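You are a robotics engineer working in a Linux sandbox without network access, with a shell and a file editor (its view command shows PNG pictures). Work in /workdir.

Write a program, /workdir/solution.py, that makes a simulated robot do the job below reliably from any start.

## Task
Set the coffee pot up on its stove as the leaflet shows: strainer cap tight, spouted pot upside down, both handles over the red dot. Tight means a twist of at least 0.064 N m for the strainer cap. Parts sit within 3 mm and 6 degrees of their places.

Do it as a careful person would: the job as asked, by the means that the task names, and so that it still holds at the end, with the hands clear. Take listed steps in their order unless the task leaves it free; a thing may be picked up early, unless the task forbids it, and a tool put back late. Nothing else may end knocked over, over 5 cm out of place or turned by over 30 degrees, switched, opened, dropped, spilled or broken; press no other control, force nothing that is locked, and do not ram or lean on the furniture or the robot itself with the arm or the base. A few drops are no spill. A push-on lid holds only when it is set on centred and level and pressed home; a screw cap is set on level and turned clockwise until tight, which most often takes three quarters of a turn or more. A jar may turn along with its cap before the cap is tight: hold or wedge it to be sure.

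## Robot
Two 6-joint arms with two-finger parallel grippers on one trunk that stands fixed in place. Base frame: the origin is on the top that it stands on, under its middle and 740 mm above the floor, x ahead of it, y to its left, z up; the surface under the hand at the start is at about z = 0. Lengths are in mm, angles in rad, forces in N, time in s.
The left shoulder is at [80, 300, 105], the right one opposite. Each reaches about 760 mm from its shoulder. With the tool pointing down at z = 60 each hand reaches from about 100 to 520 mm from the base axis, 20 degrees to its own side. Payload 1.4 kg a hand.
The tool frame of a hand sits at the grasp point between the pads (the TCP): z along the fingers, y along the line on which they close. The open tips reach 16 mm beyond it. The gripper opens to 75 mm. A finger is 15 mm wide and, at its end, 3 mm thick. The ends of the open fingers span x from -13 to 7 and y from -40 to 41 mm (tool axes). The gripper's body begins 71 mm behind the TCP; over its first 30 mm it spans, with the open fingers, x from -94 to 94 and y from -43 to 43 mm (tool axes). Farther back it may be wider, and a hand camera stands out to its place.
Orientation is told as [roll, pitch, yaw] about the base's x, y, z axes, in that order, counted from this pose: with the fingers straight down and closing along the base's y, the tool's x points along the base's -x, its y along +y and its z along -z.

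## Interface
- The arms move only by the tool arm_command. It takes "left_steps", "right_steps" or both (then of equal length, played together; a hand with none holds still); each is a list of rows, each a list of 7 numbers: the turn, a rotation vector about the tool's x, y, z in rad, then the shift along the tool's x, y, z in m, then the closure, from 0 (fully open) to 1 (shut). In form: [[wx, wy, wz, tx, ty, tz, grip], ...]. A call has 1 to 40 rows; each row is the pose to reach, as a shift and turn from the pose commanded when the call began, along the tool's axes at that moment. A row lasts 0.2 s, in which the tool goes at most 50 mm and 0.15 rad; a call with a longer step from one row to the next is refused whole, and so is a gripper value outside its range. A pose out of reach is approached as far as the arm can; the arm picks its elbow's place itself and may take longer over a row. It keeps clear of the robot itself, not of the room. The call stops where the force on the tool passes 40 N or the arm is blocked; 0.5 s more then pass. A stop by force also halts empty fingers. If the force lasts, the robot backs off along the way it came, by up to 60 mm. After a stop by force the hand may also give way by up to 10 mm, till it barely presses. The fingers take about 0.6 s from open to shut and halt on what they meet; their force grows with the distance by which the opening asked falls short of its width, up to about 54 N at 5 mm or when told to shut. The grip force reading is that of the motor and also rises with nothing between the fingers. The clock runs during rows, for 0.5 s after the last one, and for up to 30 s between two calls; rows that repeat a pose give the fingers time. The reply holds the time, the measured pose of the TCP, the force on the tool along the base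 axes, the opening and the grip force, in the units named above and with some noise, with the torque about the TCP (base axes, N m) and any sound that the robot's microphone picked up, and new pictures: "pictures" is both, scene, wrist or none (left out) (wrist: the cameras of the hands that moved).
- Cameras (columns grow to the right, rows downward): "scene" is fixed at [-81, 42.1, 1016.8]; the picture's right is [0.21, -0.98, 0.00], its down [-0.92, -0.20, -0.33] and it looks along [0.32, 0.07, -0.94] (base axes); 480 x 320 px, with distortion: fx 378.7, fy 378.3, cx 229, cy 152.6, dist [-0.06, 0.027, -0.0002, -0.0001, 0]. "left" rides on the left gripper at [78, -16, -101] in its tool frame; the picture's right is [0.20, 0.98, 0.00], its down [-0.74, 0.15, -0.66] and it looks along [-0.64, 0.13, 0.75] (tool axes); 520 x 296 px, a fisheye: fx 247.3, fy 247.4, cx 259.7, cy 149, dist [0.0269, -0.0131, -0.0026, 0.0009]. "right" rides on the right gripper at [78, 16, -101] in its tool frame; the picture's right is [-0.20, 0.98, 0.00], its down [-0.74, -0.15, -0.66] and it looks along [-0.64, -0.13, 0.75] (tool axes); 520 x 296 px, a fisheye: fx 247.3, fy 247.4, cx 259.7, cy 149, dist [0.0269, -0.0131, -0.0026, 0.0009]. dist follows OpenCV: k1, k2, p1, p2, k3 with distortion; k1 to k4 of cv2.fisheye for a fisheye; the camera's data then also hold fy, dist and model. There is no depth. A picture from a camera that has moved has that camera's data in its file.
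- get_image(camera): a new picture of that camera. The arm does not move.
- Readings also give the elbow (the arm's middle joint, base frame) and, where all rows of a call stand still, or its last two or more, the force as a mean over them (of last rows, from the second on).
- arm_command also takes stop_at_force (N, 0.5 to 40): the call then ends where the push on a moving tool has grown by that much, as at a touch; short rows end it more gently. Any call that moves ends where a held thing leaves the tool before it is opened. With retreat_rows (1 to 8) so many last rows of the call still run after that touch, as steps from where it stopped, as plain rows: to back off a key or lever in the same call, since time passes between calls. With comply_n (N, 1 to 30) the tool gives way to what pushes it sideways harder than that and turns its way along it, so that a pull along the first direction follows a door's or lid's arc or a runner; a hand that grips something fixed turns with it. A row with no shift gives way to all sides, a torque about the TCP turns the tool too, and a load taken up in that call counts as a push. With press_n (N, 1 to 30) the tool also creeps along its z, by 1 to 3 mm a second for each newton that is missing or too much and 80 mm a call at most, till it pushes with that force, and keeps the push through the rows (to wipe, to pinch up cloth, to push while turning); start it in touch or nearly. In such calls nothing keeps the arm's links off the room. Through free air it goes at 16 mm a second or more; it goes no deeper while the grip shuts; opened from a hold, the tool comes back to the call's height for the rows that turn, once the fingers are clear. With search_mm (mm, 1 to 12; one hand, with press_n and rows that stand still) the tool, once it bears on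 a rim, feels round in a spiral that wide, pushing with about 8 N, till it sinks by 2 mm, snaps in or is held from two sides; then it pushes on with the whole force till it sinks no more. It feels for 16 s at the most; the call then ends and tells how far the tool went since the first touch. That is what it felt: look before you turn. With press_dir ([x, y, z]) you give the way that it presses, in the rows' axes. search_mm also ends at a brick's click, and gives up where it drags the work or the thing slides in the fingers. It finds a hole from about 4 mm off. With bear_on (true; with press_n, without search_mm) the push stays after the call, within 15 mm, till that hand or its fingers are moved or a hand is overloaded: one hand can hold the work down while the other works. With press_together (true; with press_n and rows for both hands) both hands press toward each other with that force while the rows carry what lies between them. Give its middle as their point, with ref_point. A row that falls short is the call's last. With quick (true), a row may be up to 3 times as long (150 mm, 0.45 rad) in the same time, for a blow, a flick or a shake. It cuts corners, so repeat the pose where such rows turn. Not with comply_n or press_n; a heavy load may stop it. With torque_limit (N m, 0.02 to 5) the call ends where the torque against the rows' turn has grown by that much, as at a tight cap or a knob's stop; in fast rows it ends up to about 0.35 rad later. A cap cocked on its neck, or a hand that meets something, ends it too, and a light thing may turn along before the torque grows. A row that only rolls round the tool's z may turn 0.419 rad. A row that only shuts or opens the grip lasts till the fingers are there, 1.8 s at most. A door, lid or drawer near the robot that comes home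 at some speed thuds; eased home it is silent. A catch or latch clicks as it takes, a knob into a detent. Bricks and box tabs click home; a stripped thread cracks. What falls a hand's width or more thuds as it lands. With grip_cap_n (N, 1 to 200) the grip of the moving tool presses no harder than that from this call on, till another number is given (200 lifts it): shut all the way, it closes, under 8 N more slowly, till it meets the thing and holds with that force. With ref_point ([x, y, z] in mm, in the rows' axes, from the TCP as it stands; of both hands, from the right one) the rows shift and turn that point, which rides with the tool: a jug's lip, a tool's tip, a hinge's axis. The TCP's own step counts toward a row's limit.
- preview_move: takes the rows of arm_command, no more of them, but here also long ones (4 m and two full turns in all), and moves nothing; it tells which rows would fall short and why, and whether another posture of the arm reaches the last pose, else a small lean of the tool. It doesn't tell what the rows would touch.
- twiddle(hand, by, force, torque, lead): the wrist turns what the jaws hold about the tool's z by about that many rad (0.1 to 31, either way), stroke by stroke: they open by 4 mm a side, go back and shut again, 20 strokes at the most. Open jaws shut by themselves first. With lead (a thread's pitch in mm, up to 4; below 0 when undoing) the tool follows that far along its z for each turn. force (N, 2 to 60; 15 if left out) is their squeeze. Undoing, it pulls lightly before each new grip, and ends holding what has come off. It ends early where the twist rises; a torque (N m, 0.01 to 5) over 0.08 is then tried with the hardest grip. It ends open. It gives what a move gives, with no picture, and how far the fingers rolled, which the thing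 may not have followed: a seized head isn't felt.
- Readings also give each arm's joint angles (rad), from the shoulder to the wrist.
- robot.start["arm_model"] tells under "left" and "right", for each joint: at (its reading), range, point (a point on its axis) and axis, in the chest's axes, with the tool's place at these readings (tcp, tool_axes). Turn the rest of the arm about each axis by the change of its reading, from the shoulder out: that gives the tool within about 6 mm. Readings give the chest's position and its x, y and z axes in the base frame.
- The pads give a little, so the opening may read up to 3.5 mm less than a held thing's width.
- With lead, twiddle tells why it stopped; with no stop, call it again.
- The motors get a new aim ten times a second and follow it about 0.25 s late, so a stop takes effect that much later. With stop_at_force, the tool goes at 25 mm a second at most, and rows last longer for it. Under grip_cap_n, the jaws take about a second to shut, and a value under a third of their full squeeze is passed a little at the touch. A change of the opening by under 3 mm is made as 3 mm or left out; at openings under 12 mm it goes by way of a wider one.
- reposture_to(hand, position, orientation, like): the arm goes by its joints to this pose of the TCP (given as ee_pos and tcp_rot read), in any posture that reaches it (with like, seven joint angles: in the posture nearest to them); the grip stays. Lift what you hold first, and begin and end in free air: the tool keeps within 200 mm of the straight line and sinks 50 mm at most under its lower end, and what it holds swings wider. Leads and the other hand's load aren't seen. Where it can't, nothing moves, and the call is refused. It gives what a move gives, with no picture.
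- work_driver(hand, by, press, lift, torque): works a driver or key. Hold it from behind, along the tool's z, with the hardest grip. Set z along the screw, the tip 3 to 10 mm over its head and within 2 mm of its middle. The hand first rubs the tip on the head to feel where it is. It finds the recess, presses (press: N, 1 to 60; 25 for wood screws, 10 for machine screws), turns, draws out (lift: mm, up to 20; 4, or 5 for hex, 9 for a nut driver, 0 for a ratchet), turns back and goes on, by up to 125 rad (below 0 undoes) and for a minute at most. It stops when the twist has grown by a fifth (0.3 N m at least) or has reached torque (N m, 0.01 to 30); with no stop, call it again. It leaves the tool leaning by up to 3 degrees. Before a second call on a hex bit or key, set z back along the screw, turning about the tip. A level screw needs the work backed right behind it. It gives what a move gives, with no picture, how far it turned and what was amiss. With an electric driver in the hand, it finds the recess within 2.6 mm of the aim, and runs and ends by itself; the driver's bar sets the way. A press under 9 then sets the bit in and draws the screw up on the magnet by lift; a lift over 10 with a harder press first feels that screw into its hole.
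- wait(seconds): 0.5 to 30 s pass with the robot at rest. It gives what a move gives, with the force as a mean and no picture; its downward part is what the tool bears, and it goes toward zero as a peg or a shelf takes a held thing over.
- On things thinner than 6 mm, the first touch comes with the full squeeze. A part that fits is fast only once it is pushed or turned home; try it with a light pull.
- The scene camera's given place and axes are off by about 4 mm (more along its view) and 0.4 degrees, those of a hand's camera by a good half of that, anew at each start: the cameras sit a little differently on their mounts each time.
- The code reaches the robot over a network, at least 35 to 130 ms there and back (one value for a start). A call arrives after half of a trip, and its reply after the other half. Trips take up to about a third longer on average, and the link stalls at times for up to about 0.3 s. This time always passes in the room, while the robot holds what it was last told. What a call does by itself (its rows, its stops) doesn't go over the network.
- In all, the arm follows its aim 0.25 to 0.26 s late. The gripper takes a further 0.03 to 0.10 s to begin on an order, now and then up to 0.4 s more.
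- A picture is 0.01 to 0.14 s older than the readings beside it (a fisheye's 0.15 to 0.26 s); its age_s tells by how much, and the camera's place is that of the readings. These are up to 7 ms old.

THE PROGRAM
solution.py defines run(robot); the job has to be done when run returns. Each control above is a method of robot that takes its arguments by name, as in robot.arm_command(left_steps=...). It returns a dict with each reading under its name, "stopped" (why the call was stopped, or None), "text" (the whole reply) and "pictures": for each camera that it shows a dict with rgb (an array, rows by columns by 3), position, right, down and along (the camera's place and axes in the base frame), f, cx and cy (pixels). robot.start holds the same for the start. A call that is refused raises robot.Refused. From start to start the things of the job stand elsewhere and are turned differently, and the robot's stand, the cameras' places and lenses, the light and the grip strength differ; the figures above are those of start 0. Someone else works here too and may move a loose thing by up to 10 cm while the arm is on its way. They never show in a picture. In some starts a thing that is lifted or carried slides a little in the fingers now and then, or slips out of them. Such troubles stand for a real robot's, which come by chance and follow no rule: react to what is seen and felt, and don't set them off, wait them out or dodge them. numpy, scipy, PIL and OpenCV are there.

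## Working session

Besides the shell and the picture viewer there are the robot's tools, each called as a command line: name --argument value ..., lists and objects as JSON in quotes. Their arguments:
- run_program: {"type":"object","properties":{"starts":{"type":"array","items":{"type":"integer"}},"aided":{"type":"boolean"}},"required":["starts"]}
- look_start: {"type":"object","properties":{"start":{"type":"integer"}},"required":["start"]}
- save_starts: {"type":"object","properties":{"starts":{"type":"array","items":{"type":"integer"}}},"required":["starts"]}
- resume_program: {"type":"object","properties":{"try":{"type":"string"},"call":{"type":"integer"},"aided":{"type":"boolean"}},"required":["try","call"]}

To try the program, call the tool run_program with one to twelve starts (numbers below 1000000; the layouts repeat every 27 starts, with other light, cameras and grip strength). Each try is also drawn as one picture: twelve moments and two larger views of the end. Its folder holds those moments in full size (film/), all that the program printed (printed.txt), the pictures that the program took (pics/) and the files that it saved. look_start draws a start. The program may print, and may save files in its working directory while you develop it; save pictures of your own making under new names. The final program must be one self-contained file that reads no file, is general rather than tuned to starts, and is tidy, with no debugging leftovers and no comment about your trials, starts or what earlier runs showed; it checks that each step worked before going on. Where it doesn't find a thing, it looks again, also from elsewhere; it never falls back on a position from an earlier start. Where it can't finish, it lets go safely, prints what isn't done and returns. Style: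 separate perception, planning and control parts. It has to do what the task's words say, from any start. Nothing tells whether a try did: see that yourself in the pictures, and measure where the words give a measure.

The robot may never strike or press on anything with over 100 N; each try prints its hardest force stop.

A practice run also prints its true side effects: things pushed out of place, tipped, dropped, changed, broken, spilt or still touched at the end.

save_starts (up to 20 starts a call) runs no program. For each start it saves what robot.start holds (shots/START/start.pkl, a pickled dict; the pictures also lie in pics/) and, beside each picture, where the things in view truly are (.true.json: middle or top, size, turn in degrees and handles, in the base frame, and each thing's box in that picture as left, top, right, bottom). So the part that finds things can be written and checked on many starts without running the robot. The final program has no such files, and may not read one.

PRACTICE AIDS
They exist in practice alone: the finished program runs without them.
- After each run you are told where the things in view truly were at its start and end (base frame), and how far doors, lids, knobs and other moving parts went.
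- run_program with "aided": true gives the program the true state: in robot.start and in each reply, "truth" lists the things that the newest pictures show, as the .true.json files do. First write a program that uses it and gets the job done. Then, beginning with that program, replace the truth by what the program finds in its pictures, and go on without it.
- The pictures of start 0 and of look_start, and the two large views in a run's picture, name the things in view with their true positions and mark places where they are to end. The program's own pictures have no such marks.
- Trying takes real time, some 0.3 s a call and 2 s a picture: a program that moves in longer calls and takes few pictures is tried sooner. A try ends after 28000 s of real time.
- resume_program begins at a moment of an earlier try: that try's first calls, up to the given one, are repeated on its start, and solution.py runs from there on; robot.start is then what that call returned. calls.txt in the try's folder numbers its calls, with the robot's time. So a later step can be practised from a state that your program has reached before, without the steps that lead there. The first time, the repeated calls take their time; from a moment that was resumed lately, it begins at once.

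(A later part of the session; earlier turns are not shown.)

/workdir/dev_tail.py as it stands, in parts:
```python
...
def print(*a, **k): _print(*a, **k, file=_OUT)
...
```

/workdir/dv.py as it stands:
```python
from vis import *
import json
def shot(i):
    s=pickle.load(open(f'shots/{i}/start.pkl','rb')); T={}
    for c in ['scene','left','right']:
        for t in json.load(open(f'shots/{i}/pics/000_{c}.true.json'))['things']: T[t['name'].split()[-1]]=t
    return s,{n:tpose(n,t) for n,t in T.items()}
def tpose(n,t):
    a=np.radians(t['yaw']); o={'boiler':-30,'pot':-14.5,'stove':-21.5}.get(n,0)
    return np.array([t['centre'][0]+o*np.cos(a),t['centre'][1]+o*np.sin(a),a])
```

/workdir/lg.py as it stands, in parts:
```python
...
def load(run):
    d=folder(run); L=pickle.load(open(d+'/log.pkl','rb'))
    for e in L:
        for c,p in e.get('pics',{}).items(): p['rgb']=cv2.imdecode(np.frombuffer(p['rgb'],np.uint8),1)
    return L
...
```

```bash
cd /workdir && cat src/6_planning.py
```

```text
# ======================================================================================
# Planning
# ======================================================================================

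JOINT_MARGIN = 0.04
ROUTE_MARGIN = 12.0
LEANS = (-0.45, -0.3, -0.15, 0.0, 0.12, 0.25, 0.38, 0.52, 0.68, 0.85)
TURNS = np.arange(36) * 2 * pi / 36

# hold: the tool's pose in the part's frame. goal: where the part goes.
Transfer = namedtuple("Transfer", "merit hand hold goal")


def stance(position, yaw, lean, bank=0.0):
    """A pose of the tool. With lean, the camera's side is lower and the fingers point ahead."""
    return pose(position, rot_z(yaw) @ rot_y(-lean) @ rot_x(bank) @ DOWN)


def to_polar(hand, tool):
    """Swing, radius, height, yaw from the radius, lean and bank, round the arm's foot."""
    x, y, z = tool[:3, 3] - FOOT[hand]
    axes, swing = tool[:3, :3] @ DOWN, atan2(y, x)
    return np.array([swing, hypot(x, y), z, wrap(atan2(axes[1, 0], axes[0, 0]) - swing),
                     asin(axes[2, 0]), atan2(axes[2, 1], axes[2, 2])])


def from_polar(hand, polar):
    swing, radius, z, yaw, lean, bank = polar
    return stance(FOOT[hand] + (radius * cos(swing), radius * sin(swing), z), swing + yaw, lean, bank)


def backed_off(tool, distance):
    return tool @ pose((0, 0, -distance))


def straight_line(start, end, step=6.0):
    """Poses from one to another, without the first."""
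    twist = to_twist(inverse(start) @ end)
    count = int(max(norm(twist[:3]), 150 * norm(twist[3:])) / step) + 1
    return [start @ from_twist(twist * k / count) for k in range(1, count + 1)]


def hold_on(name, turn, lean):
    """The tool's pose in the frame of a part that it holds."""
    part = PARTS[name]
    height = part.tip_height + part.depth * cos(lean) + 5.5 * abs(sin(lean))
    return stance((0, 0, height), turn, lean) @ pose((-1, 0, part.depth - 15.5))


class Space:
    """What one arm, with what it holds, has to keep clear of."""

    def __init__(self, eyes, hand, opening=None, without=()):
        world = self.world = eyes.world
        self.hand = hand
        self.fingers = finger_balls(eyes.opening[hand] if opening is None else opening)
        held = [name for name in world.with_riders(hand)[1:] if name not in without]
        self.load = np.vstack([np.zeros((0, 3))] + [solid.placed(world.relative(name, hand)[0]).outline()
                                                    for name in held for solid in THINGS[name].solids])
        things = [solid for name in world.things() if name not in (*held, *without)
                  for solid in eyes.solids_of(name)]
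        self.solids = SolidSet(things + eyes.fixtures)
        self.berths = np.array([0] * len(things) + [12] * len(eyes.fixtures))[:, None]
        self.other_arm = None

    def mind_other_arm(self, eyes):
        self.other_arm = eyes.balls_of(other_hand(self.hand))
        return self

    def joints(self, tool, margin=JOINT_MARGIN):
        q = self.world.joints_at(self.hand, tool)
        return q if q is not None and (q > JOINT_LOW + margin).all() and (q < JOINT_HIGH - margin).all() else None

    def clearance(self, tool, over_table=True):
        """The least gap at a pose of the tool, in mm; far below zero if the arm cannot get there."""
        q = self.joints(tool)
        if q is None:
            return -1000.0
        balls = arm_balls(self.hand, q, self.fingers, tool)
        balls = np.vstack([balls, np.column_stack([carry(tool, self.load), np.zeros(len(self.load))])])
        links, moving, hand = balls[:7], balls[2:], balls[13:]
        gaps = [(self.solids.distances(moving[:, :3]) - self.berths - moving[:, 3]).min(),
                ball_gap(links, hand) - 10]
        if over_table:
            gaps.append((hand[:, 2] - hand[:, 3]).min())
        if self.other_arm is not None:
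            gaps.append(ball_gap(moving, self.other_arm) - 20)
        return min(gaps)

    def lowest_point(self, tool):
        return carry(tool, np.vstack([self.load, self.fingers[:, :3]]))[:, 2].min()

    def route(self, start, end, margin=ROUTE_MARGIN):
        """Poses of the tool that lead from one pose to another, keeping a held part level."""
        if self.joints(end, 0.01) is None:
            raise Trouble(f"a pose is out of the {self.hand} arm's reach")
        return Router(self, start, end, margin).route()


class Router:
    """Finds a way between two poses of the tool, in polar terms round the arm's foot."""

    SCALE = np.array([300, 1, 1, 110, 150, 150])

    def __init__(self, space, start, end, margin):
        self.space, self.margin = space, margin
        self.tool_at = partial(from_polar, space.hand)
        self.ends = np.array([to_polar(space.hand, start), to_polar(space.hand, end)])
        self.end_gaps = np.array([max(space.clearance(start), -25), max(space.clearance(end), 0)]) - 1
        self.hang = max(tool[2, 3] - space.lowest_point(tool) for tool in (start, end))

    def is_clear(self, polar):
        """Near the ends it may be as tight as it is there."""
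        allowed = (self.end_gaps + norm((self.ends - polar) * self.SCALE) / 8).min()
        return self.space.clearance(self.tool_at(polar)) >= min(allowed, self.margin)

    def between(self, start, end):
        return np.linspace(start, end, int(norm((end - start) * self.SCALE) / 12) + 2)[1:]

    def is_open(self, start, end):
        polars = self.between(start, end)[:-1]
        return all(self.is_clear(polars[k]) for k in sorted(range(len(polars)), key=lambda k: (k + 2) % 4))

    def above(self, polar, floor):
        """The pose raised until all that hangs from the hand is over a height, and drawn into reach."""
        for shift in (0, -15, 15, -30, 30, -45, -60, -80, -100, -130):
            candidate = np.array([polar[0], polar[1] + shift, max(polar[2], floor + self.hang), *polar[3:]])
            if self.space.joints(self.tool_at(candidate), 2 * JOINT_MARGIN) is not None:
                break
        return candidate

    def plain_ways(self):
        """Straight where it is near or high; else over the loose things, or lower or higher."""
        start, end = self.ends
        if norm(self.tool_at(start)[:3, 3] - self.tool_at(end)[:3, 3]) < 70 or self.ends[:, 2].min() - self.hang > 80:
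            yield [start, end]
        for floor in (85, 110, 150, 60, 200):
            yield [start, self.above(start, floor), self.above(end, floor), end]

    def random_way(self):
        """Grows a tree from each end toward random poses until the two meet."""
        random = np.random.default_rng(0)
        spread = np.array([0.3, 0, 0, 0.6, 0.05 if len(self.space.load) else 0.4, 0])
        trees = [[[end]] for end in self.ends]
        for count in range(900):
            goal = self.ends[0] + (self.ends[1] - self.ends[0]) * random.uniform(size=6) + random.normal(size=6) * spread
            goal[1:3] = random.uniform(110, 560), random.uniform(25, 230) + self.hang
            first = self.grow(trees[count % 2], goal, 8)
            second = self.grow(trees[1 - count % 2], first[-1], 100)
            if np.allclose(first[-1], second[-1]):
                return self.shortened((first + second[-2::-1])[::-1 if count % 2 else 1])
        raise Trouble(f"the {self.space.hand} arm finds no clear way")

    def grow(self, tree, goal, steps):
        """Lengthens the branch that ends nearest to a pose toward it, and returns that branch."""
        branch = tree[norm((np.array([branch[-1] for branch in tree]) - goal) * self.SCALE).argmin()]
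        for polar in itertools.takewhile(self.is_clear, self.between(branch[-1], goal)[:steps]):
            branch = branch + [polar]
            tree.append(branch)
        return branch

    def shortened(self, stops):
        kept, k = [stops[0]], 0
        while k < len(stops) - 1:
            k = next(j for j in range(len(stops) - 1, k, -1) if j == k + 1 or self.is_open(stops[k], stops[j]))
            kept.append(stops[k])
        return kept

    def route(self):
        stops = next((way for way in self.plain_ways()
                      if all(map(self.is_clear, way[1:-1])) and all(map(self.is_open, way, way[1:]))), None)
        stops = stops or self.random_way()
        return [self.tool_at(polar) for start, end in zip(stops, stops[1:]) for polar in self.between(start, end)]


def other_hand(hand):
    return HANDS[hand == HANDS[0]]


def ball_gap(some, others):
    return (norm(some[:, None, :3] - others[:, :3]) - some[:, None, 3] - others[:, 3]).min()


def parking_place(space, swing):
    """A high pose, swung outward by about an angle."""
    poses = [from_polar(space.hand, (-MIRROR[space.hand] * turn, radius, 235, 0, 0.5, 0))
             for turn in swing + np.array([0, 0.4, -0.4, 0.8, -0.8, -1.2]) for radius in (235, 205)]
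    return max(poses, key=lambda tool: min(space.clearance(tool), 26))


def lookouts(hand):
    """High poses from which the hand's camera, all in all, sees the table on its side."""
    return [from_polar(hand, (MIRROR[hand] * swing, radius, 190, MIRROR[hand] * yaw, 0.2, 0))
            for swing, radius, yaw in ((0.9, 230, 0.9), (1.3, 200, 1.2), (0.8, 230, 0), (0.1, 260, 0.4),
                                       (0.1, 260, -0.8), (-0.8, 230, -0.8), (0.5, 300, 1.7))]


def best_view(space, point, margin, turn=0.0):
    """A pose from which the hand's camera sees a point from above, yawed by about an angle from the radius."""
    swing = to_polar(space.hand, pose(point))[0]
    choices = itertools.product(np.arange(-4, 5) * 0.4, (-0.25, 0.0, 0.2, 0.4, 0.6, 0.75), (105, 140, 190, 250), (0.3, 0))

    def cost(choice):
        yaw, lean, distance, offset = choice
        return abs(yaw - turn) + 2 * abs(lean) + distance / 100 + 2 * (0.3 - offset)

    for yaw, lean, distance, offset in sorted(choices, key=cost):
        tool = stance(point, swing + yaw, lean) @ pose((offset * distance, 0, -distance))
        if tool[2, 3] > 100 and space.joints(tool, 0.1) is not None and space.clearance(tool) > margin:
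            return tool
    return None


def free_spots(eyes, name):
    """Places on the table with room for a part, those between the arms first."""
    others = set(eyes.world.things()) - set(eyes.world.with_riders(name))
    solids = SolidSet([solid for other in others for solid in eyes.solids_of(other)] + eyes.fixtures)
    spots = lattice(range(140, 361, 20), range(-380, 381, 20), [10])
    room = solids.distances(spots).min(0)
    chosen = []
    for k in np.argsort(norm(spots - (240, 0, 10)) - 3 * np.minimum(room, 110)):
        if room[k] > 55 and all(norm(spots[k] - spot) > 70 for spot in chosen) and eyes.is_on_table(spots[k], 25):
            chosen.append(spots[k])
    return [upright(x, y) for x, y, _ in chosen]


def spot_for_held(eyes, hand):
    """A place near by on which a hand can put down what it holds."""
    world, space = eyes.world, Space(eyes, hand)
    name = world.held_by(hand)
    yaw = yaw_of(world.pose_of(name))
    for spot in sorted(free_spots(eyes, name), key=lambda spot: norm(spot[:3, 3] - world.pose_of(name)[:3, 3])):
        for turn in sorted(wrap(TURNS), key=abs):
            place = spot @ upright(yaw=yaw + turn)
            tools = [raised(place, height) @ inverse(world.value[name]) for height in (0, 40, 80)]
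            if min(space.clearance(tool, over_table=False) for tool in tools) > 18:
                return place
    raise Trouble(f"there is no room to put the {name} down")


def level(place):
    return upright(*place[:3, 3], yaw_of(place))


class Stack:
    """Where the parts belong, and whether they are there."""

    # Screwing the cap takes the boiler along a little, so it is set on that much the other way.
    HEAD_START = radians(2.5)

    def __init__(self, world):
        self.world = world
        self.cap_sunk = 0.0
        self.is_cap_tight = False

    def height_of(self, name):
        return PARTS[name].seat - self.cap_sunk * (name == "cap")

    def seat_of(self, name):
        """Where a part belongs: on the axis of what carries it, turned as the stove is."""
        yaw = yaw_of(self.world.pose_of("stove")) + self.HEAD_START * (name == "boiler" and not self.cap_sunk)
        return upright(*carry(self.world.pose_of(PARTS[name].base), (0, 0, self.height_of(name))), yaw)

    def miss_of(self, name):
        """The pose of a part's foot, seen from its seat."""
        return inverse(self.seat_of(name)) @ self.world.pose_of(name)

    def is_seated(self, name):
        if self.world.parent.get(name) != PARTS[name].base:
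            return False
        miss = self.miss_of(name)
        return norm(miss[:2, 3]) < 2.8 and miss[2, 3] < 2.0 and tilt_of(miss) < radians(3.5)

    def is_in_place(self, name, degrees):
        return self.is_seated(name) and (not THINGS[name].has_yaw or abs(yaw_of(self.miss_of(name))) < radians(degrees))

    def settle(self, released=None):
        """Takes in that the seated parts, and one that was just let go, rest on their seats."""
        for name in PARTS:
            if name == released or self.is_seated(name):
                self.world.rest(name, self.height_of(name), PARTS[name].play)

    def nudge(self):
        """Takes in that the boiler may have been touched."""
        if self.world.parent.get("boiler") == "stove":
            self.world.loosen("boiler", spread_of(0.5, 0.1, 0.008, 0.015))


class TransferPlanner:
    """Chooses the hand and the hold with which a part goes from its place to another.

    After setbacks it varies its choice, the more so the more there were.
    """

    HOVER, LIFT = 75.0, 25.0

    def __init__(self, eyes, name, setbacks=0):
        random = np.random.default_rng(setbacks)
        self.whims = {key: random.uniform(0, 1.5 * setbacks) for key in (*HANDS, *LEANS, *range(1, 13))}
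        self.world, self.name, self.part = eyes.world, name, PARTS[name]
        self.eyes, self.moving = eyes, eyes.world.with_riders(name)
        self.wide = {hand: Space(eyes, hand, FULL_OPENING, self.moving) for hand in HANDS}
        self.narrow = {hand: Space(eyes, hand, self.part.width + 4, self.moving) for hand in HANDS}
        self.holds = self.own_holds()

    def own_holds(self):
        """The holds that leave the part's handle and spout free, with a merit each."""
        solids = THINGS[self.name].solids
        holds = {}
        for k, lean in itertools.product(range(len(TURNS)), LEANS):
            hold = hold_on(self.name, TURNS[k], lean)
            gap = 20.0
            if THINGS[self.name].has_yaw:
                balls = np.vstack([finger_balls(self.part.width), palm_balls("left"), palm_balls("right")])
                gap = (SolidSet(solids[1:]).distances(carry(hold, balls[:, :3])) - balls[:, 3]).min()
            if gap > 7:
                off = abs(lean - self.part.lean)
                holds[k, lean] = min(gap, 16) / 2 - 10 * off - 12 * off ** 2
        return holds

    def merit_of(self, space, tools, least, enough):
        """Grows with the room round the hand and to the joints' ends; None if there is too little."""
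        joints = [space.joints(tool, 2 * JOINT_MARGIN) for tool in tools]
        if any(q is None for q in joints):
            return None
        gap = min(space.clearance(tool, over_table=False) for tool in tools)
        palm = carry(tools[0], palm_balls(space.hand)[:, :3])[:, 2] - palm_balls(space.hand)[:, 3]
        slack = min(min((q - JOINT_LOW).min(), (JOINT_HIGH - q).min()) for q in joints)
        if gap < least or palm.min() < 8:
            return None
        return 8 * (min(gap, enough) - least) / (enough - least) + 20 * min(slack, 0.25)

    def in_the_open(self, hand, tool):
        return self.merit_of(self.wide[hand], [tool, backed_off(tool, self.HOVER), raised(tool, self.LIFT)], 4, 20)

    def on_stove(self, hand, tool):
        least, enough = (-6, 3) if self.name == "burner" else (-3, 1)
        return self.merit_of(self.narrow[hand], [raised(tool, 2), raised(tool, self.part.entry + 14)], least, enough)

    def liking(self, hand, k, lean):
        return self.holds.get((k, lean), -50) / 2 + self.whims[hand] + self.whims[lean] + self.whims[1 + k // 3]

    def options(self, place, judge):
        """The merit of each hand and hold with the part at a place."""
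        merits = {(hand, k, lean): judge(hand, place @ hold_on(self.name, TURNS[k], lean))
                  for hand in HANDS if norm(place[:2, 3] - FOOT[hand][:2]) < 680 for k, lean in self.holds}
        return {key: merit + self.liking(*key) for key, merit in merits.items() if merit is not None}

    def best(self, picks, drops, goal):
        """The best transfer that both ends allow. A round part may arrive turned."""
        best = None
        for (hand, k, lean), merit in picks.items():
            for j in [k] if THINGS[self.name].has_yaw else range(len(TURNS)):
                if (hand, j, lean) in drops and (best is None or merit + drops[hand, j, lean] > best.merit):
                    best = Transfer(merit + drops[hand, j, lean], hand, hold_on(self.name, TURNS[k], lean),
                                    goal @ upright(yaw=TURNS[j] - TURNS[k]))
        return best

    def has_room(self, place):
        points = np.vstack([solid.placed(place).outline() for solid in THINGS[self.name].solids])
        return self.wide[HANDS[0]].solids.distances(points).min() > 18

    def plan(self, goal):
        """A transfer to the goal or, if no hand can do that in one go, to a spot on the way."""
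        picks = self.options(level(self.world.pose_of(self.name)), self.in_the_open)
        drops = self.options(goal, self.on_stove)
        direct = self.best(picks, drops, goal)
        if direct is not None and direct.merit > 23:
            return direct, True
        best = (direct.merit + 4, direct, True) if direct else (-np.inf, None, False)
        for spot in free_spots(self.eyes, self.name)[:14]:
            at_spot = {(hand, k, lean): self.in_the_open(hand, spot @ hold_on(self.name, TURNS[k], lean))
                       for hand, lean in {key[::2] for key in (*picks, *drops)} for k in range(len(TURNS))}
            for turn in range(0, len(TURNS), 2 if THINGS[self.name].has_yaw else len(TURNS)):
                if not self.has_room(spot @ upright(yaw=TURNS[turn])):
                    continue
                there = {(hand, (k - turn) % len(TURNS), lean): merit + self.liking(hand, (k - turn) % len(TURNS), lean)
                         for (hand, k, lean), merit in at_spot.items() if merit is not None}
                first, second = self.best(picks, there, spot @ upright(yaw=TURNS[turn])), self.best(there, drops, goal)
                if first and second and min(first.merit, second.merit) > best[0]:
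                    best = (min(first.merit, second.merit), first, False)
            if best[0] > 27:
                break
        if best[1] is None:
            raise Trouble(f"no hand can bring the {self.name} to the stove")
        return best[1:]


# A clockwise stroke round the cap: the hand, its lean, and the yaws of the hold from first to last.
Stroke = namedtuple("Stroke", "merit hand lean yaws")


def plan_stroke(eyes, preferred):
    """The longest and most upright stroke that a hand can make, with a liking for one of them."""
    place = pose(eyes.world.pose_of("cap")[:3, 3])
    strokes = []
    for hand, lean in itertools.product(HANDS, [lean for lean in LEANS if lean >= 0]):
        space = Space(eyes, hand, FULL_OPENING, ["cap"])
        is_free = [space.joints(tool, 0.17) is not None and min(space.clearance(tool), space.clearance(raised(tool, 25))) > 7
                   for tool in (place @ hold_on("cap", yaw, lean) for yaw in TURNS)]
        for first in range(len(TURNS)):
            count = next((n for n in range(17) if not is_free[first - n]), 17)
            yaws = TURNS[first] - TURNS[:count]
            if count > 2:
                off_middle = abs(space.joints(place @ hold_on("cap", yaws.mean(), lean))[5])
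                strokes.append(Stroke(count - 12 * lean - off_middle + 4 * (hand == preferred), hand, lean, yaws))
    if not strokes:
        raise Trouble("no hand can turn the cap")
    return max(strokes, key=lambda stroke: stroke.merit)
```

```bash
cd /workdir && cat src/8_job.py
```

```text
# ======================================================================================
# The job: finding everything
# ======================================================================================

class Survey:
    """Finds the things and sees each from close by, which also shows the arms' errors."""

    def __init__(self, crew):
        self.crew, self.eyes, self.world = crew, crew.eyes, crew.world
        self.mottle = {}
        self.calibrated = set()

    def scan_scene(self, pictures=None):
        pictures = pictures or self.crew.robot.get_image(camera="scene")["pictures"]
        picture = self.eyes.prepare("scene", pictures["scene"])
        if self.eyes.leaflet is None:
            self.eyes.find_leaflet(picture)
        self.eyes.map_table(picture)
        self.eyes.scan(picture, 8)

    def searches(self):
        """Searches from one place after another, and pauses after each."""
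        for swing in (0.5, 1.2):
            for hand in HANDS:
                self.crew.park(hand, swing)
            self.scan_scene()
            yield
            self.scan_scene()
            yield
        for hand in HANDS:
            for tool in lookouts(hand):
                self.crew.park(other_hand(hand))
                if self.crew.space(hand).clearance(tool) > 25:
                    self.crew.travel(hand, tool, 25, look=True)
                    self.crew.look(hand)
                    self.eyes.scan(self.crew.last_picture, 15)
                    yield

    def calibrate(self, hand):
        """Looks at the stove from several sides."""
        if hand not in self.calibrated and "stove" in self.eyes.confirmed:
            self.calibrated.add(hand)
            for turn in (0, 1.2, -1.2):
                self.crew.view(hand, "stove", turn, 35)

    def confirm(self, name):
        """Sees a find from close by, or gives it up."""
        for hand, turn in itertools.product(self.crew.hands_by_distance(name), (0, 1.0)):
            self.calibrate(hand)
            if self.crew.view(hand, name, turn, 35 if name == "stove" else 25):
                self.eyes.confirmed.add(name)
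                if name in CANS:
                    self.mottle[name] = self.eyes.unevenness(self.crew.last_picture, name)
                return
        self.eyes.forget(name)

    def tell_cans_apart(self):
        if all(self.world.parent[name] is None for name in CANS) and self.mottle["pot"] > self.mottle["boiler"]:
            places = [self.world.pose_of(name) for name in CANS]
            for name, place in zip(CANS, places[::-1]):
                self.world.put(name, None, place, on_table(3, 0.25))
            self.mottle = dict(zip(CANS, sorted(self.mottle.values(), reverse=True)))

    def complete(self):
        """Goes on until every thing is confirmed."""
        searches = self.searches()
        while len(self.eyes.confirmed) < len(THINGS):
            if next(searches, True):
                missing = ", ".join(name for name in THINGS if name not in self.eyes.confirmed)
                raise Trouble(f"could not find the {missing}")
            finds = [name for name in self.world.things() if name not in self.eyes.confirmed]
            for name in sorted(finds, key=lambda name: (name != "stove", self.crew.hands_by_distance(name))):
                self.confirm(name)
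        self.tell_cans_apart()
        for hand in HANDS:
            self.calibrate(hand)


# ======================================================================================
# The job: handling the parts
# ======================================================================================

IN_THE_FINGERS = spread_of(0.2, 0.2, 0.004, 0.003)
RETRY_OFFSETS = [(0, 0), (0, 0), (1.3, 0), (-1.3, 0), (0, 1.3), (0, -1.3)]

# The boiler's handle nearly outweighs it: let go with the handle up, it would rock over the posts.
HANDLE_DIP = radians(2)


class Handling:
    """Picks parts up, and sets them on the stove or on the table."""

    def __init__(self, crew, stack):
        self.crew, self.eyes, self.world, self.stack = crew, crew.eyes, crew.world, stack

    def is_holding(self, hand):
        name = self.world.held_by(hand)
        return name is not None and self.crew.arms[hand].opening > PARTS[name].width - 5

    def check_hold(self, hand):
        if not self.is_holding(hand):
            raise Trouble(f"the {self.world.held_by(hand)} is no longer in the fingers")

    def expect(self, hand, name):
        """Looks for a part, which has to show itself or by what it carries."""
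        if not self.crew.look(hand, name) & set(self.world.with_riders(name)):
            raise Missing(name)

    def bring(self, name, setbacks):
        """Takes a part to its seat, or to a spot from which it can be taken there."""
        seat = self.stack.seat_of(name)
        transfer, is_direct = TransferPlanner(self.eyes, name, setbacks).plan(seat)
        turn = pose(rotation=rot_z(yaw_of(inverse(seat) @ transfer.goal)) @ rot_y(HANDLE_DIP * (name == "boiler")))
        needs_only_turning = is_direct and self.stack.is_seated(name)
        self.crew.park(other_hand(transfer.hand))
        self.reach_for(name, transfer.hand, transfer.hold)
        self.grip(name, transfer.hand)
        if needs_only_turning:
            self.seat(name, transfer.hand, turn, 2.5)
            return
        self.lift(name, transfer.hand)
        checkpoint(self, name + " held", transfer=transfer, turn=turn)
        if is_direct:
            self.put_on(name, transfer.hand, turn)
        else:
            self.put_down(name, transfer.hand, transfer.goal)

    # --- picking up

    def reach_for(self, name, hand, hold):
        """Brings the open fingers round a part, looking on the way."""
        arm, planned = self.crew.arms[hand], self.world.pose_of(name)

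        def grasp():
            return level(self.world.pose_of(name)) @ hold

        def check():
            self.expect(hand, name)
            change = inverse(planned) @ self.world.pose_of(name)
            if norm(change[:3, 3]) > 15 or abs(yaw_of(change)) > 0.3:
                raise Trouble(f"the {name} has been moved")

        top = max(carry(self.world.pose_of(rider), (0, 0, THINGS[rider].height))[2]
                  for rider in self.world.with_riders(name))
        just_above = top - planned[2, 3] - PARTS[name].tip_height + 14
        self.crew.travel(hand, backed_off(grasp(), TransferPlanner.HOVER), look=True)
        check()
        arm.go(backed_off(grasp(), just_above), CARRYING, look=True)
        check()
        arm.go(grasp(), look=True)
        check()
        self.home_in(hand, grasp, name)

    def home_in(self, hand, target, name):
        arm = self.crew.arms[hand]
        for tolerance in (1.3, 1.5, 1.8, 2.2):
            if norm(arm.tool[:3, 3] - target()[:3, 3]) > tolerance:
                arm.go(target(), look=True)
                self.crew.look(hand, name)

    def grip(self, name, hand):
        arm, width = self.crew.arms[hand], PARTS[name].width
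        self.world.hand_over(name, hand)
        arm.set_opening(width + 6, 2)
        arm.set_opening(width - 10, 4, pictures="wrist")
        self.world.loosen(name, spread_of(1.2, 0.4, 0.015, 0.03))
        if abs(arm.opening - width) > 4.5:
            raise Trouble(f"the fingers did not close on the {name}")
        self.crew.look(hand, name)

    def lift(self, name, hand):
        arm = self.crew.arms[hand]
        height = self.stack.miss_of(name)[2, 3]
        is_on_stove = norm(self.stack.miss_of(name)[:2, 3]) < 30
        arm.go(raised(arm.tool, PARTS[name].entry + 10 - height if is_on_stove else TransferPlanner.LIFT), look=True)
        self.check_hold(hand)
        self.world.loosen(name, 2 * IN_THE_FINGERS)
        self.crew.look(hand, name)

    # --- putting on the stove

    def tool_for(self, name, turn, height):
        """The pose of the tool that holds a part over its seat."""
        return raised(self.stack.seat_of(name), height) @ turn @ inverse(self.world.value[name])

    def look_at_work(self, name, hand):
        """Looks at a held part and its seat. Returns the things that were seen."""
        self.check_hold(hand)
        return self.crew.look(hand, name, PARTS[name].base)

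    def put_on(self, name, hand, turn):
        part = PARTS[name]
        self.crew.travel(hand, self.tool_for(name, turn, part.entry + 14), look=True)
        self.world.loosen(name, 2 * IN_THE_FINGERS)
        seen = self.look_at_work(name, hand)
        if name not in seen:
            raise Trouble(f"the {name} cannot be made out in the fingers")
        if not seen & set(self.world.with_riders(part.base)):
            raise Missing(part.base)
        self.crew.travel(hand, self.tool_for(name, turn, part.entry + 8), 5, look=True)
        self.look_at_work(name, hand)
        self.seat(name, hand, turn, part.entry + 3)

    def seat(self, name, hand, turn, height):
        """Centres a held part at a height, lowers it, and lets go; tries again where it catches."""
        for offset in RETRY_OFFSETS:
            aim = turn @ pose((*offset, 0))
            self.align(name, hand, aim, height)
            if self.lower(name, hand, aim, height):
                self.leave_on_stove(name, hand)
                return
        raise Trouble(f"the {name} does not go onto its seat")

    def align(self, name, hand, aim, height):
        """Holds a part at a height over its seat, and corrects until it is centred."""
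        for attempt in range(7):
            self.crew.arms[hand].go(self.tool_for(name, aim, height), is_free=height > PARTS[name].entry, look=True)
            self.look_at_work(name, hand)
            miss = inverse(aim) @ self.stack.miss_of(name)
            if norm(miss[:2, 3]) < 0.6 + 0.15 * attempt and abs(yaw_of(miss)) < 0.015 and miss[2, 3] < height + 2.5:
                return

    def lower(self, name, hand, aim, start):
        """Lowers a part onto its seat in steps. Tells whether it got there."""
        first = max(start - 8, -1.5)
        for height in np.linspace(first, -1.5, int((first + 11) / 13) + 1):
            self.crew.arms[hand].go(self.tool_for(name, aim, height), is_free=False, look=True)
            self.world.loosen(name, IN_THE_FINGERS)
            self.stack.nudge()
            self.look_at_work(name, hand)
            if self.stack.miss_of(name)[2, 3] > max(height, 0) + 4:
                return False
        miss = self.stack.miss_of(name)
        handle_dip = -miss[2, 0]
        return miss[2, 3] < PARTS[name].guided and (name != "boiler" or handle_dip > HANDLE_DIP / 4)

    def leave_on_stove(self, name, hand):
        self.world.hand_over(name, PARTS[name].base)
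        self.stack.nudge()
        self.let_go(name, hand)
        self.world.loosen(name, spread_of(1.0, 3, 0.04, 0.02))
        self.stack.settle(name)
        self.expect(hand, name)

    # --- putting down

    def put_down(self, name, hand, place):
        arm = self.crew.arms[hand]
        self.crew.travel(hand, raised(place, TransferPlanner.LIFT) @ inverse(self.world.value[name]), look=True)
        self.check_hold(hand)
        self.world.loosen(name, 2 * IN_THE_FINGERS)
        self.crew.look(hand, name)
        for height in (6, -2):
            arm.go(raised(place, height) @ inverse(self.world.value[name]), is_free=height > 0)
        self.drop_from_mind(name, 3)
        self.let_go(name, hand)
        self.expect(hand, name)

    def drop_from_mind(self, name, doubt):
        """Takes a part to stand on the table, under where it was last."""
        place = self.world.pose_of(name)
        self.world.put(name, None, upright(*place[:2, 3], 0, yaw_of(place)), on_table(doubt, 0.03 * doubt))

    def let_go(self, name, hand):
        """Opens the fingers and rises clear of the part."""
        arm = self.crew.arms[hand]
        arm.set_opening(PARTS[name].width + 6, 4)
        arm.set_opening(FULL_OPENING, 2)
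        self.rise(hand)

    def rise(self, hand):
        """Goes straight up, as far as the arm can, until the fingers are over all that is near them."""
        arm, space = self.crew.arms[hand], self.crew.space(hand)
        tops = [solid.outline()[:, 2].max() for name in self.world.things() if name not in self.world.with_riders(hand)
                for solid in self.eyes.solids_of(name) if norm(solid.frame[:2, 3] - arm.tool[:2, 3]) < 70]
        heights = np.linspace(max(max(tops, default=0) + 12 - space.lowest_point(arm.tool), 5), 0, 8)
        height = next((height for height in heights if space.joints(raised(arm.tool, height)) is not None), 0)
        arm.go(raised(arm.tool, height), look=True)


# ======================================================================================
# The job: screwing the cap down
# ======================================================================================

PRESS = 27.0
TIGHT = 0.075
THREAD_ANGLE = 2 * pi * THREAD_LENGTH / THREAD_PITCH
LONG_STEP, SHORT_STEP = 0.3, 0.08


class Screwing:
    """Turns the cap in strokes. Pressing down keeps basket and boiler from turning along.

    The cap is tight once the twist stands TIGHT (N m) above what the free thread and the
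    joints' friction gave at the same point of the strokes before.
    """

    def __init__(self, handling):
        self.handling, self.crew, self.world, self.stack = handling, handling.crew, handling.world, handling.stack
        self.turned = 0.0
        self.free_twists = []
        self.hard_steps = 0

    def hold(self, stroke, yaw):
        return pose(self.world.pose_of("cap")[:3, 3]) @ hold_on("cap", yaw, stroke.lean)

    def tighten(self):
        stroke = plan_stroke(self.crew.eyes, self.crew.nearest_hand("cap"))
        hand, arm = stroke.hand, self.crew.arms[stroke.hand]
        self.free_twists, self.hard_steps = [], 0
        self.crew.park(other_hand(hand))
        self.crew.travel(hand, raised(self.hold(stroke, stroke.yaws[0]), 25), look=True)
        self.look(hand)
        arm.go(self.hold(stroke, stroke.yaws[0]), look=True)
        for _ in range(int(1.7 * THREAD_ANGLE / (stroke.yaws[0] - stroke.yaws[-1])) + 1):
            self.look(hand)
            self.grip(stroke)
            self.turn(stroke)
            arm.relax()
            arm.set_opening(FULL_OPENING, 4)
            if self.stack.is_cap_tight:
                break
            arm.follow([self.hold(stroke, yaw) for yaw in stroke.yaws[::-1]], CARRYING, look=True)
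        self.handling.rise(hand)
        self.look(hand)
        if not self.stack.is_cap_tight:
            raise Trouble("the cap does not come tight")

    def look(self, hand):
        """Checks the count of the turns against how far the cap is seen to have sunk."""
        self.handling.expect(hand, "cap")
        gap = self.stack.miss_of("cap")[2, 3]
        if abs(gap) > 1.8:
            self.stack.is_cap_tight = self.stack.is_cap_tight and gap < 0
            self.stack.cap_sunk = np.clip(self.stack.cap_sunk - gap, 0, THREAD_LENGTH)
            self.turned = THREAD_ANGLE * self.stack.cap_sunk / THREAD_LENGTH

    def grip(self, stroke):
        arm, width = self.crew.arms[stroke.hand], PARTS["cap"].width
        self.handling.home_in(stroke.hand, partial(self.hold, stroke, stroke.yaws[0]), "cap")
        arm.set_opening(width + 6, 2)
        arm.set_opening(width - 10, 4)
        if abs(arm.opening - width) > 4.5:
            raise Trouble("the fingers did not close on the cap")

    def next_step(self):
        """Long steps along the thread, short ones at its end and where the twist is high."""
        return SHORT_STEP if self.hard_steps else np.clip(THREAD_ANGLE + 0.06 - self.turned, SHORT_STEP, LONG_STEP)

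    def turn(self, stroke):
        """One stroke, step by step."""
        arm, axis = self.crew.arms[stroke.hand], pose(self.world.pose_of("cap")[:3, 3])
        gripped, angle, twists = inverse(axis) @ arm.tool, 0.0, []
        while not self.stack.is_cap_tight and angle + self.next_step() < stroke.yaws[0] - stroke.yaws[-1] + 0.01:
            step = self.next_step()
            twist = arm.press_along([axis @ upright(z=-THREAD_PITCH * a / (2 * pi), yaw=-a) @ gripped
                                     for a in np.linspace(angle, angle + step, 2 + int(step / 0.07))], PRESS)
            angle += step
            self.count(step)
            before = [free for at, free in self.free_twists if abs(at - angle) < 1.2 * LONG_STEP]
            if twist > (np.median(before) if before else 0.08) + TIGHT:
                self.hard_steps += 1
            else:
                self.hard_steps = 0
                twists.append((angle, twist))
            self.stack.is_cap_tight = self.hard_steps >= (2 if self.turned > THREAD_ANGLE else 6)
        self.free_twists += twists
        self.world.loosen("cap", spread_of(0.1, 0.4, 0.002, 0))
        self.world.loosen("boiler", spread_of(0.8, 0.1, 0.004, 0.05))

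    def count(self, angle):
        self.turned += angle
        sunk = THREAD_LENGTH * min(self.turned / THREAD_ANGLE, 1)
        self.world.value["cap"][2, 3] -= sunk - self.stack.cap_sunk
        self.stack.cap_sunk = sunk


# ======================================================================================
# The job: its steps
# ======================================================================================

ATTEMPTS = 7


class Job:
    def __init__(self, robot):
        self.crew = Crew(robot)
        self.world, self.eyes, self.stack = self.crew.world, self.crew.eyes, Stack(self.crew.world)
        self.survey, self.handling = Survey(self.crew), Handling(self.crew, self.stack)
        self.screwing = Screwing(self.handling)
        self.setbacks = 0
        self.done = []

    def place(self, name):
        """Brings a part until it is in place; the handles have to be the truer the fewer tries it took."""
        for degrees in (3, 3, 4, 4.5):
            if self.stack.is_in_place(name, degrees):
                return
            self.handling.bring(name, self.setbacks)
        if not self.stack.is_in_place(name, 5):
            raise Trouble(f"the {name} does not sit in its place")

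    def tighten_cap(self):
        if not self.stack.cap_sunk:
            self.place("cap")
        if not self.stack.is_cap_tight:
            self.screwing.tighten()

    def straighten(self, name):
        """Looks at a can until it is clear where its handle points, and puts it right if it is off."""
        nearest = self.crew.nearest_hand(name)
        self.world.loosen(name, spread_of(0, 0, 0, 0.04))
        for hand, turn in itertools.product((nearest, other_hand(nearest)), (0, 0.8, -0.8)):
            if self.crew.view(hand, name, turn, 20) and self.world.doubt(name, "stove")[5, 5] < radians(0.6) ** 2:
                self.place(name)
                return
        raise Missing(name)

    def steps(self):
        return {"the burner in its ring": partial(self.place, "burner"),
                "the boiler on the posts": partial(self.place, "boiler"),
                "the basket in the boiler": partial(self.place, "basket"),
                "the cap tight": self.tighten_cap,
                "the boiler's handle over the dot": partial(self.straighten, "boiler"),
                "the pot on top": partial(self.place, "pot"),
                "the pot's handle over the dot": partial(self.straighten, "pot")}

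    def free_hands(self):
        """Puts down what a hand holds, and brings both hands up from the things."""
        for hand, arm in self.crew.arms.items():
            name = self.world.held_by(hand)
            if name and self.handling.is_holding(hand):
                self.handling.rise(hand)
                self.handling.put_down(name, hand, spot_for_held(self.eyes, hand))
            elif name:
                self.handling.drop_from_mind(name, 40)
                self.eyes.confirmed.discard(name)
            if arm.closure > 0:
                arm.relax()
                arm.set_opening(FULL_OPENING, 4)
            if self.crew.space(hand).clearance(arm.tool) < ROUTE_MARGIN + 3:
                self.handling.rise(hand)

    def attempt(self, step):
        """Does a step; after a setback, frees the hands, finds what is lost and does it again."""
        for self.setbacks in range(ATTEMPTS):
            try:
                self.free_hands()
                self.survey.complete()
                step()
                self.stack.settle()
                return
            except Trouble as trouble:
                print("Setback:", trouble)
                if isinstance(trouble, Missing):
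                    self.doubt(trouble.name)
        raise Trouble("there were too many setbacks")

    def doubt(self, name):
        if self.world.parent[name] not in HANDS:
            self.eyes.confirmed.discard(name)

    def run(self):
        self.survey.scan_scene(self.crew.robot.start["pictures"])
        try:
            for words, step in self.steps().items():
                checkpoint(self, words)
                self.attempt(step)
                self.done.append(words)
        except Trouble:
            print("Not done:", "; ".join(words for words in self.steps() if words not in self.done))
        try:
            self.free_hands()
            for hand in HANDS:
                self.crew.park(hand)
        except Trouble as trouble:
            print("The hands may not be clear:", trouble)


def run(robot):
    Job(robot).run()
```

```bash
cd /workdir && cat e7.py && cat dev_tail.py && cat lib.py | head -30 && python3 - <<'E'
import pickle,re,collections
P=pickle.load(open('runs/027_start4/probe.pkl','rb'))
print(len(P))
c=collections.Counter()
for h,T,t in P:
    for m in re.findall(r'rows? [^;]*',t):
        c[re.sub(r'[-\d.]+','#',m)[:150]]+=1
for k,v in c.most_common(12): print(v,k)
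print(P[0][2]); print(P[5][2]);print(P[455][2])
E
```

```text
def experiment(robot):
    job = Job(robot); crew = job.crew; rnd = np.random.default_rng(1); out = []
    job.survey.scan_scene(robot.start['pictures'])
    for h in HANDS: crew.park(h, 1.2)
    solids = SolidSet(MAST + ARM_STANDS)
    for h in HANDS:
        arm = crew.arms[h]; m = MIRROR[h]; shown = 0
        start = to_polar(h, arm.commanded)
        while sum(o[0] == h for o in out) < 450:
            kind = rnd.integers(3)
            polar = np.array([m * rnd.uniform(0.9, 2.2), rnd.uniform(130, 520), rnd.uniform(15, 260), rnd.uniform(-2, 2), rnd.uniform(-.6, .9), 0]) if kind else \
                np.array([m * rnd.uniform(-1.2, 1.6), rnd.uniform(50, 200), rnd.uniform(15, 200), rnd.uniform(-2, 2), rnd.uniform(-.8, .9), 0])
            tool = from_polar(h, polar); q = joints_for(h, tool)
            if q is None or (q < JOINT_LOW + .05).any() or (q > JOINT_HIGH - .05).any(): continue
            b = arm_balls(h, q, finger_balls(75), tool)
            gap = min((solids.distances(b[2:, :3]) - b[2:, 3]).min(), ball_gap(b[:7], b[13:]))
            if not -15 < gap < 70: continue
            mid = np.array([m * 0.3, 330, 200, 0, 0.3, 0])
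            polars = list(np.linspace(start, mid, 5)[1:]) + list(np.linspace(mid, np.r_[mid[0] + (polar[0] - mid[0]) * .4, max(polar[1], 250), 150, polar[3:]], 5)[1:])
            polars += list(np.linspace(polars[-1], polar, 9)[1:])
            tools = [from_polar(h, p) for p in polars]
            tw = [to_twist(inverse(arm.commanded) @ t) for t in tools]
            rows = [[*map(float, t[3:]), *map(float, t[:3] / 1000), 0.0] for t in tw]
            try: r = robot.r.preview_move(**{h + '_steps': rows})
            except robot.Refused as x: print('refused', x); out.append((h, None, str(x))); continue
            out.append((h, np.array(tools), r['text']))
            if shown < 6: shown += 1; print(gap, list(r), r['text'][:700])
    _pk.dump(out, open('probe.pkl', 'wb'))


# ---------------------------------------------------------------- development harness
import pickle as _pk, traceback as _tb, copy as _cp, sys as _sys
np.set_printoptions(precision=2, suppress=True, linewidth=200)
import io as _io
_OUT = _io.StringIO(); _print = print
def print(*a, **k): _print(*a, **k, file=_OUT)
_LOG = []; _S = {'n': 0, 'truth': {}}
def _truth(t):
    n = t['name'].split()[-1]; a = np.radians(t['yaw']); o = {'boiler': -30, 'pot': -14.5, 'stove': -21.5}.get(n, 0)
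    return n, np.array([t['centre'][0] + o * cos(a), t['centre'][1] + o * sin(a), t['foot_top_z'][0], t['yaw'], t['tilt']])
def _where():
    f = _sys._getframe(2); out = []
    while f:
        if isinstance(f.f_locals.get('self'), (Job, Survey, Handling, Screwing)) and f.f_code.co_name[0] != '_': out.append(f.f_code.co_name)
        f = f.f_back
    return '<'.join(out[:3])
class _Robot:
    def __init__(s, r): s.r = r; s.start = r.start; s.Refused = r.Refused
    def __getattr__(s, name):
        def call(**k):
            try: o = getattr(s.r, name)(**k)
            except s.Refused as x: print('#%d REFUSED' % _S['n'], name, x); raise
            _S['n'] += 1
            e = {'n': _S['n'], 'call': name, 'args': k, 'where': _where(), 'reply': {a: b for a, b in o.items() if a not in ('pictures', 'arm_model')}}
            if o.get('pictures'):
                e['pics'] = {c: {**p, 'rgb': cv2.imencode('.png', np.asarray(p['rgb']))[1].tobytes()} for c, p in o['pictures'].items()}
            if 'job' in _S: e['cmd'] = {h: a.commanded for h, a in _S['job'].crew.arms.items()}
            _LOG.append(e)
            if o.get('truth'): _S['truth'] = dict(_truth(t) for t in o['truth'] if 'foot_top_z' in t)
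            txt = o.get('text', '')
            snd = [l for l in txt.splitlines() if 'sound' in l.lower() or 'heard' in l.lower()]
            if o.get('stopped') or snd: print('#%d' % _S['n'], 'STOP/SOUND', o.get('stopped'), snd, e['where'])
            return o
        return call
_SKIP = ('robot', 'eyes', 'world', 'lag', 'reply', 'crew', 'arms', 'survey', 'handling', 'screwing', 'last_picture', 'stack')
def _objects(job):
    o = {'job': job, 'world': job.world, 'eyes': job.eyes, 'survey': job.survey, 'handling': job.handling, 'screwing': job.screwing, 'crew': job.crew, 'stack': job.stack}
    for h, a in job.crew.arms.items(): o[h] = a; o[h + ' lag'] = a.lag
    return o
def checkpoint(_, label, **more):
    more = {k: (tuple(v) if isinstance(v, tuple) else v) for k, v in more.items()}
    print('#%d checkpoint' % _S['n'], label, *(['%s lean %.2f merit %.0f' % (more['transfer'][1], to_polar('left', more['transfer'][2])[4], more['transfer'][0])] if 'transfer' in more else []))
    _LOG.append({'n': _S['n'], 'call': 'checkpoint', 'label': label, 'more': more, 'fixtures': [(f.frame, f.half, f.is_round) for f in _S['job'].eyes.fixtures],
                 'state': _cp.deepcopy({n: {k: v for k, v in o.__dict__.items() if k not in _SKIP and k != 'fixtures'} for n, o in _objects(_S['job']).items()})})
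def restore(job, path, n):
    e = [e for e in _pk.load(open(path, 'rb')) if e['call'] == 'checkpoint' and e['n'] == n][-1]; _S['n'] = n
    for name, o in _objects(job).items(): o.__dict__.update(e['state'].get(name, {}))
    for a in job.crew.arms.values(): a.reply = {}
    job.eyes.fixtures = [Solid(*f) for f in e['fixtures']]
    return e
_fit0, _look0, _init0, _follow0, _press0 = Eyes.fit, Crew.look, Job.__init__, Arm.follow, Arm.press_along
def _fit(s, name, *a, **k):
    f = _fit0(s, name, *a, **k)
    if f: _S.setdefault('fits', []).append('%s %.2f/%d/%.0f' % (name[:3], f.support, f.count, f.surprise))
    return f
def _look(s, hand, *first):
    _S['fits'] = []; w = s.world
    before = _cp.deepcopy(w.__dict__)
    r = _look0(s, hand, *first)
    _LOG.append({'n': _S['n'], 'call': 'look', 'hand': hand, 'first': first, 'before': before, 'after': _cp.deepcopy({k_: v for k_, v in w.__dict__.items() if k_ != 'covariance'}), 'opening': dict(s.eyes.opening), 'leaflet': s.eyes.leaflet, 'seen': r, 'confirmed': set(s.eyes.confirmed)})
    extra = ''; T = _S['truth']
    for name in first[:1]:
        if name in PARTS and PARTS[name].base in w.things() and w.parent[name] is not None:
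            m = _S['job'].stack.miss_of(name)
            if norm(m[:2, 3]) < 25:
                extra = ' MISS %s y%.1f t%.1f' % (m[:3, 3].round(1), np.degrees(yaw_of(m)) * THINGS[name].has_yaw, np.degrees(-m[2, 0] if name == 'boiler' else tilt_of(m))); b = PARTS[name].base
                if name in T and b in T and 'stove' in T:
                    extra += ' true %s y%.0f t%.0f' % ((rot_z(-radians(T['stove'][3])) @ (T[name][:3] - T[b][:3]) - (0, 0, PARTS[name].seat)).round(1), wrap(radians(T[name][3] - T['stove'][3])) * 57.3 * THINGS[name].has_yaw, T[name][4])
    print('#%d %s %s %s |' % (_S['n'], _where().replace('expect<', '').split('<')[0], hand[0], ','.join(first)), ' '.join(_S['fits']), ('NOT SEEN %s' % (set(first) - r)) if set(first) - r else '', extra)
    return r
def _init(s, robot): _init0(s, robot); _S['job'] = s
def _follow(s, tools, *a, **k):
    q = s.world.joints_at(s.hand, tools[-1]); r = _follow0(s, tools, *a, **k)
    if _VERBOSE: print('#%d   move %s' % (_S['n'], s.hand[0]), 'to', tools[-1][:3, 3].round(0), 'err', (s.tool[:3, 3] - tools[-1][:3, 3]).round(1), 'dq', ((s.joints - q) * 1000).round(0), 'w%.1f' % s.opening)
    return r
def _press(s, tools, push):
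    r = _press0(s, tools, push); J = jacobian(s.hand, s.joints); J[:3] /= 1000
    W = np.linalg.solve(J.T, JOINT_STIFFNESS * (s.joints - joints_for(s.hand, s.commanded) - s.lag.expected(0)))
    print('#%d   press twist %.2f lag-twist %.2f F' % (_S['n'], r, W[5]), s.reply[s.hand + '_wrist_force'], 'err', (s.tool[:3, 3] - tools[-1][:3, 3]).round(1))
    return r
Eyes.fit, Crew.look, Job.__init__, Arm.follow, Arm.press_along = _fit, _look, _init, _follow, _press
_tinit = Trouble.__init__
def _trouble(s, *a):
    Exception.__init__(s, *a); print('#%d TROUBLE' % _S['n'], a, '<'.join(f.name for f in _tb.extract_stack()[::-1][1:7]))
Trouble.__init__ = _trouble
_VERBOSE = False
_run0 = run
def run(robot):
    try: (globals().get('experiment') or _run0)(_Robot(robot))
    except Exception: print(_tb.format_exc())
    finally:
        print('END', _S['job'].done[-1:] if 'job' in _S else ''); open('log.txt', 'w').write(_OUT.getvalue())
        _pk.dump(_LOG, open('log.pkl', 'wb'))
        _print('END', _S['job'].done[-1:] if 'job' in _S else '', _OUT.getvalue().count('TROUBLE'), 'troubles', 'CRASH' * ('Traceback' in _OUT.getvalue()))
import glob as _g
exec(compile(''.join(open(f).read() for f in sorted(_g.glob('/workdir/src/[0-9]_*.py'))),'src','exec'))
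import pickle, json
np.set_printoptions(precision=2,suppress=True,linewidth=170)
from dv import shot, tpose
from vis import grid
900
406 row is in reach
68 row # (row #: joint # at its end (# is at the shoulder)
58 row #, #, #, #, #, #, #, #, # (row #: joint # at its end (# is at the shoulder)
44 row # (row #: the arm would meet the robot's body
39 row #, #, #, #, #, #, #, #, #, #, # (row #: joint # at its end (# is at the shoulder)
38 row #, # (row #: joint # at its end (# is at the shoulder)
30 row #, #, # (row #: joint # at its end (# is at the shoulder)
27 row #, #, #, # (row #: joint # at its end (# is at the shoulder)
27 row #, #, #, #, #, #, # (row #: joint # at its end (# is at the shoulder)
19 row #, #, #, #, #, #, #, # (row #: joint # at its end (# is at the shoulder)
19 row #, #, #, #, #, #, #, #, #, # (row #: joint # at its end (# is at the shoulder)
19 row #, #, #, #, # (row #: joint # at its end (# is at the shoulder)
every row is in reach
every row is in reach
right hand would fall short: row 6, 7, 8, 9 (row 6: joint 4 at its end (1 is at the shoulder); short by 29.0 mm and 0.332 rad; another posture of the arm reaches the last pose)
```

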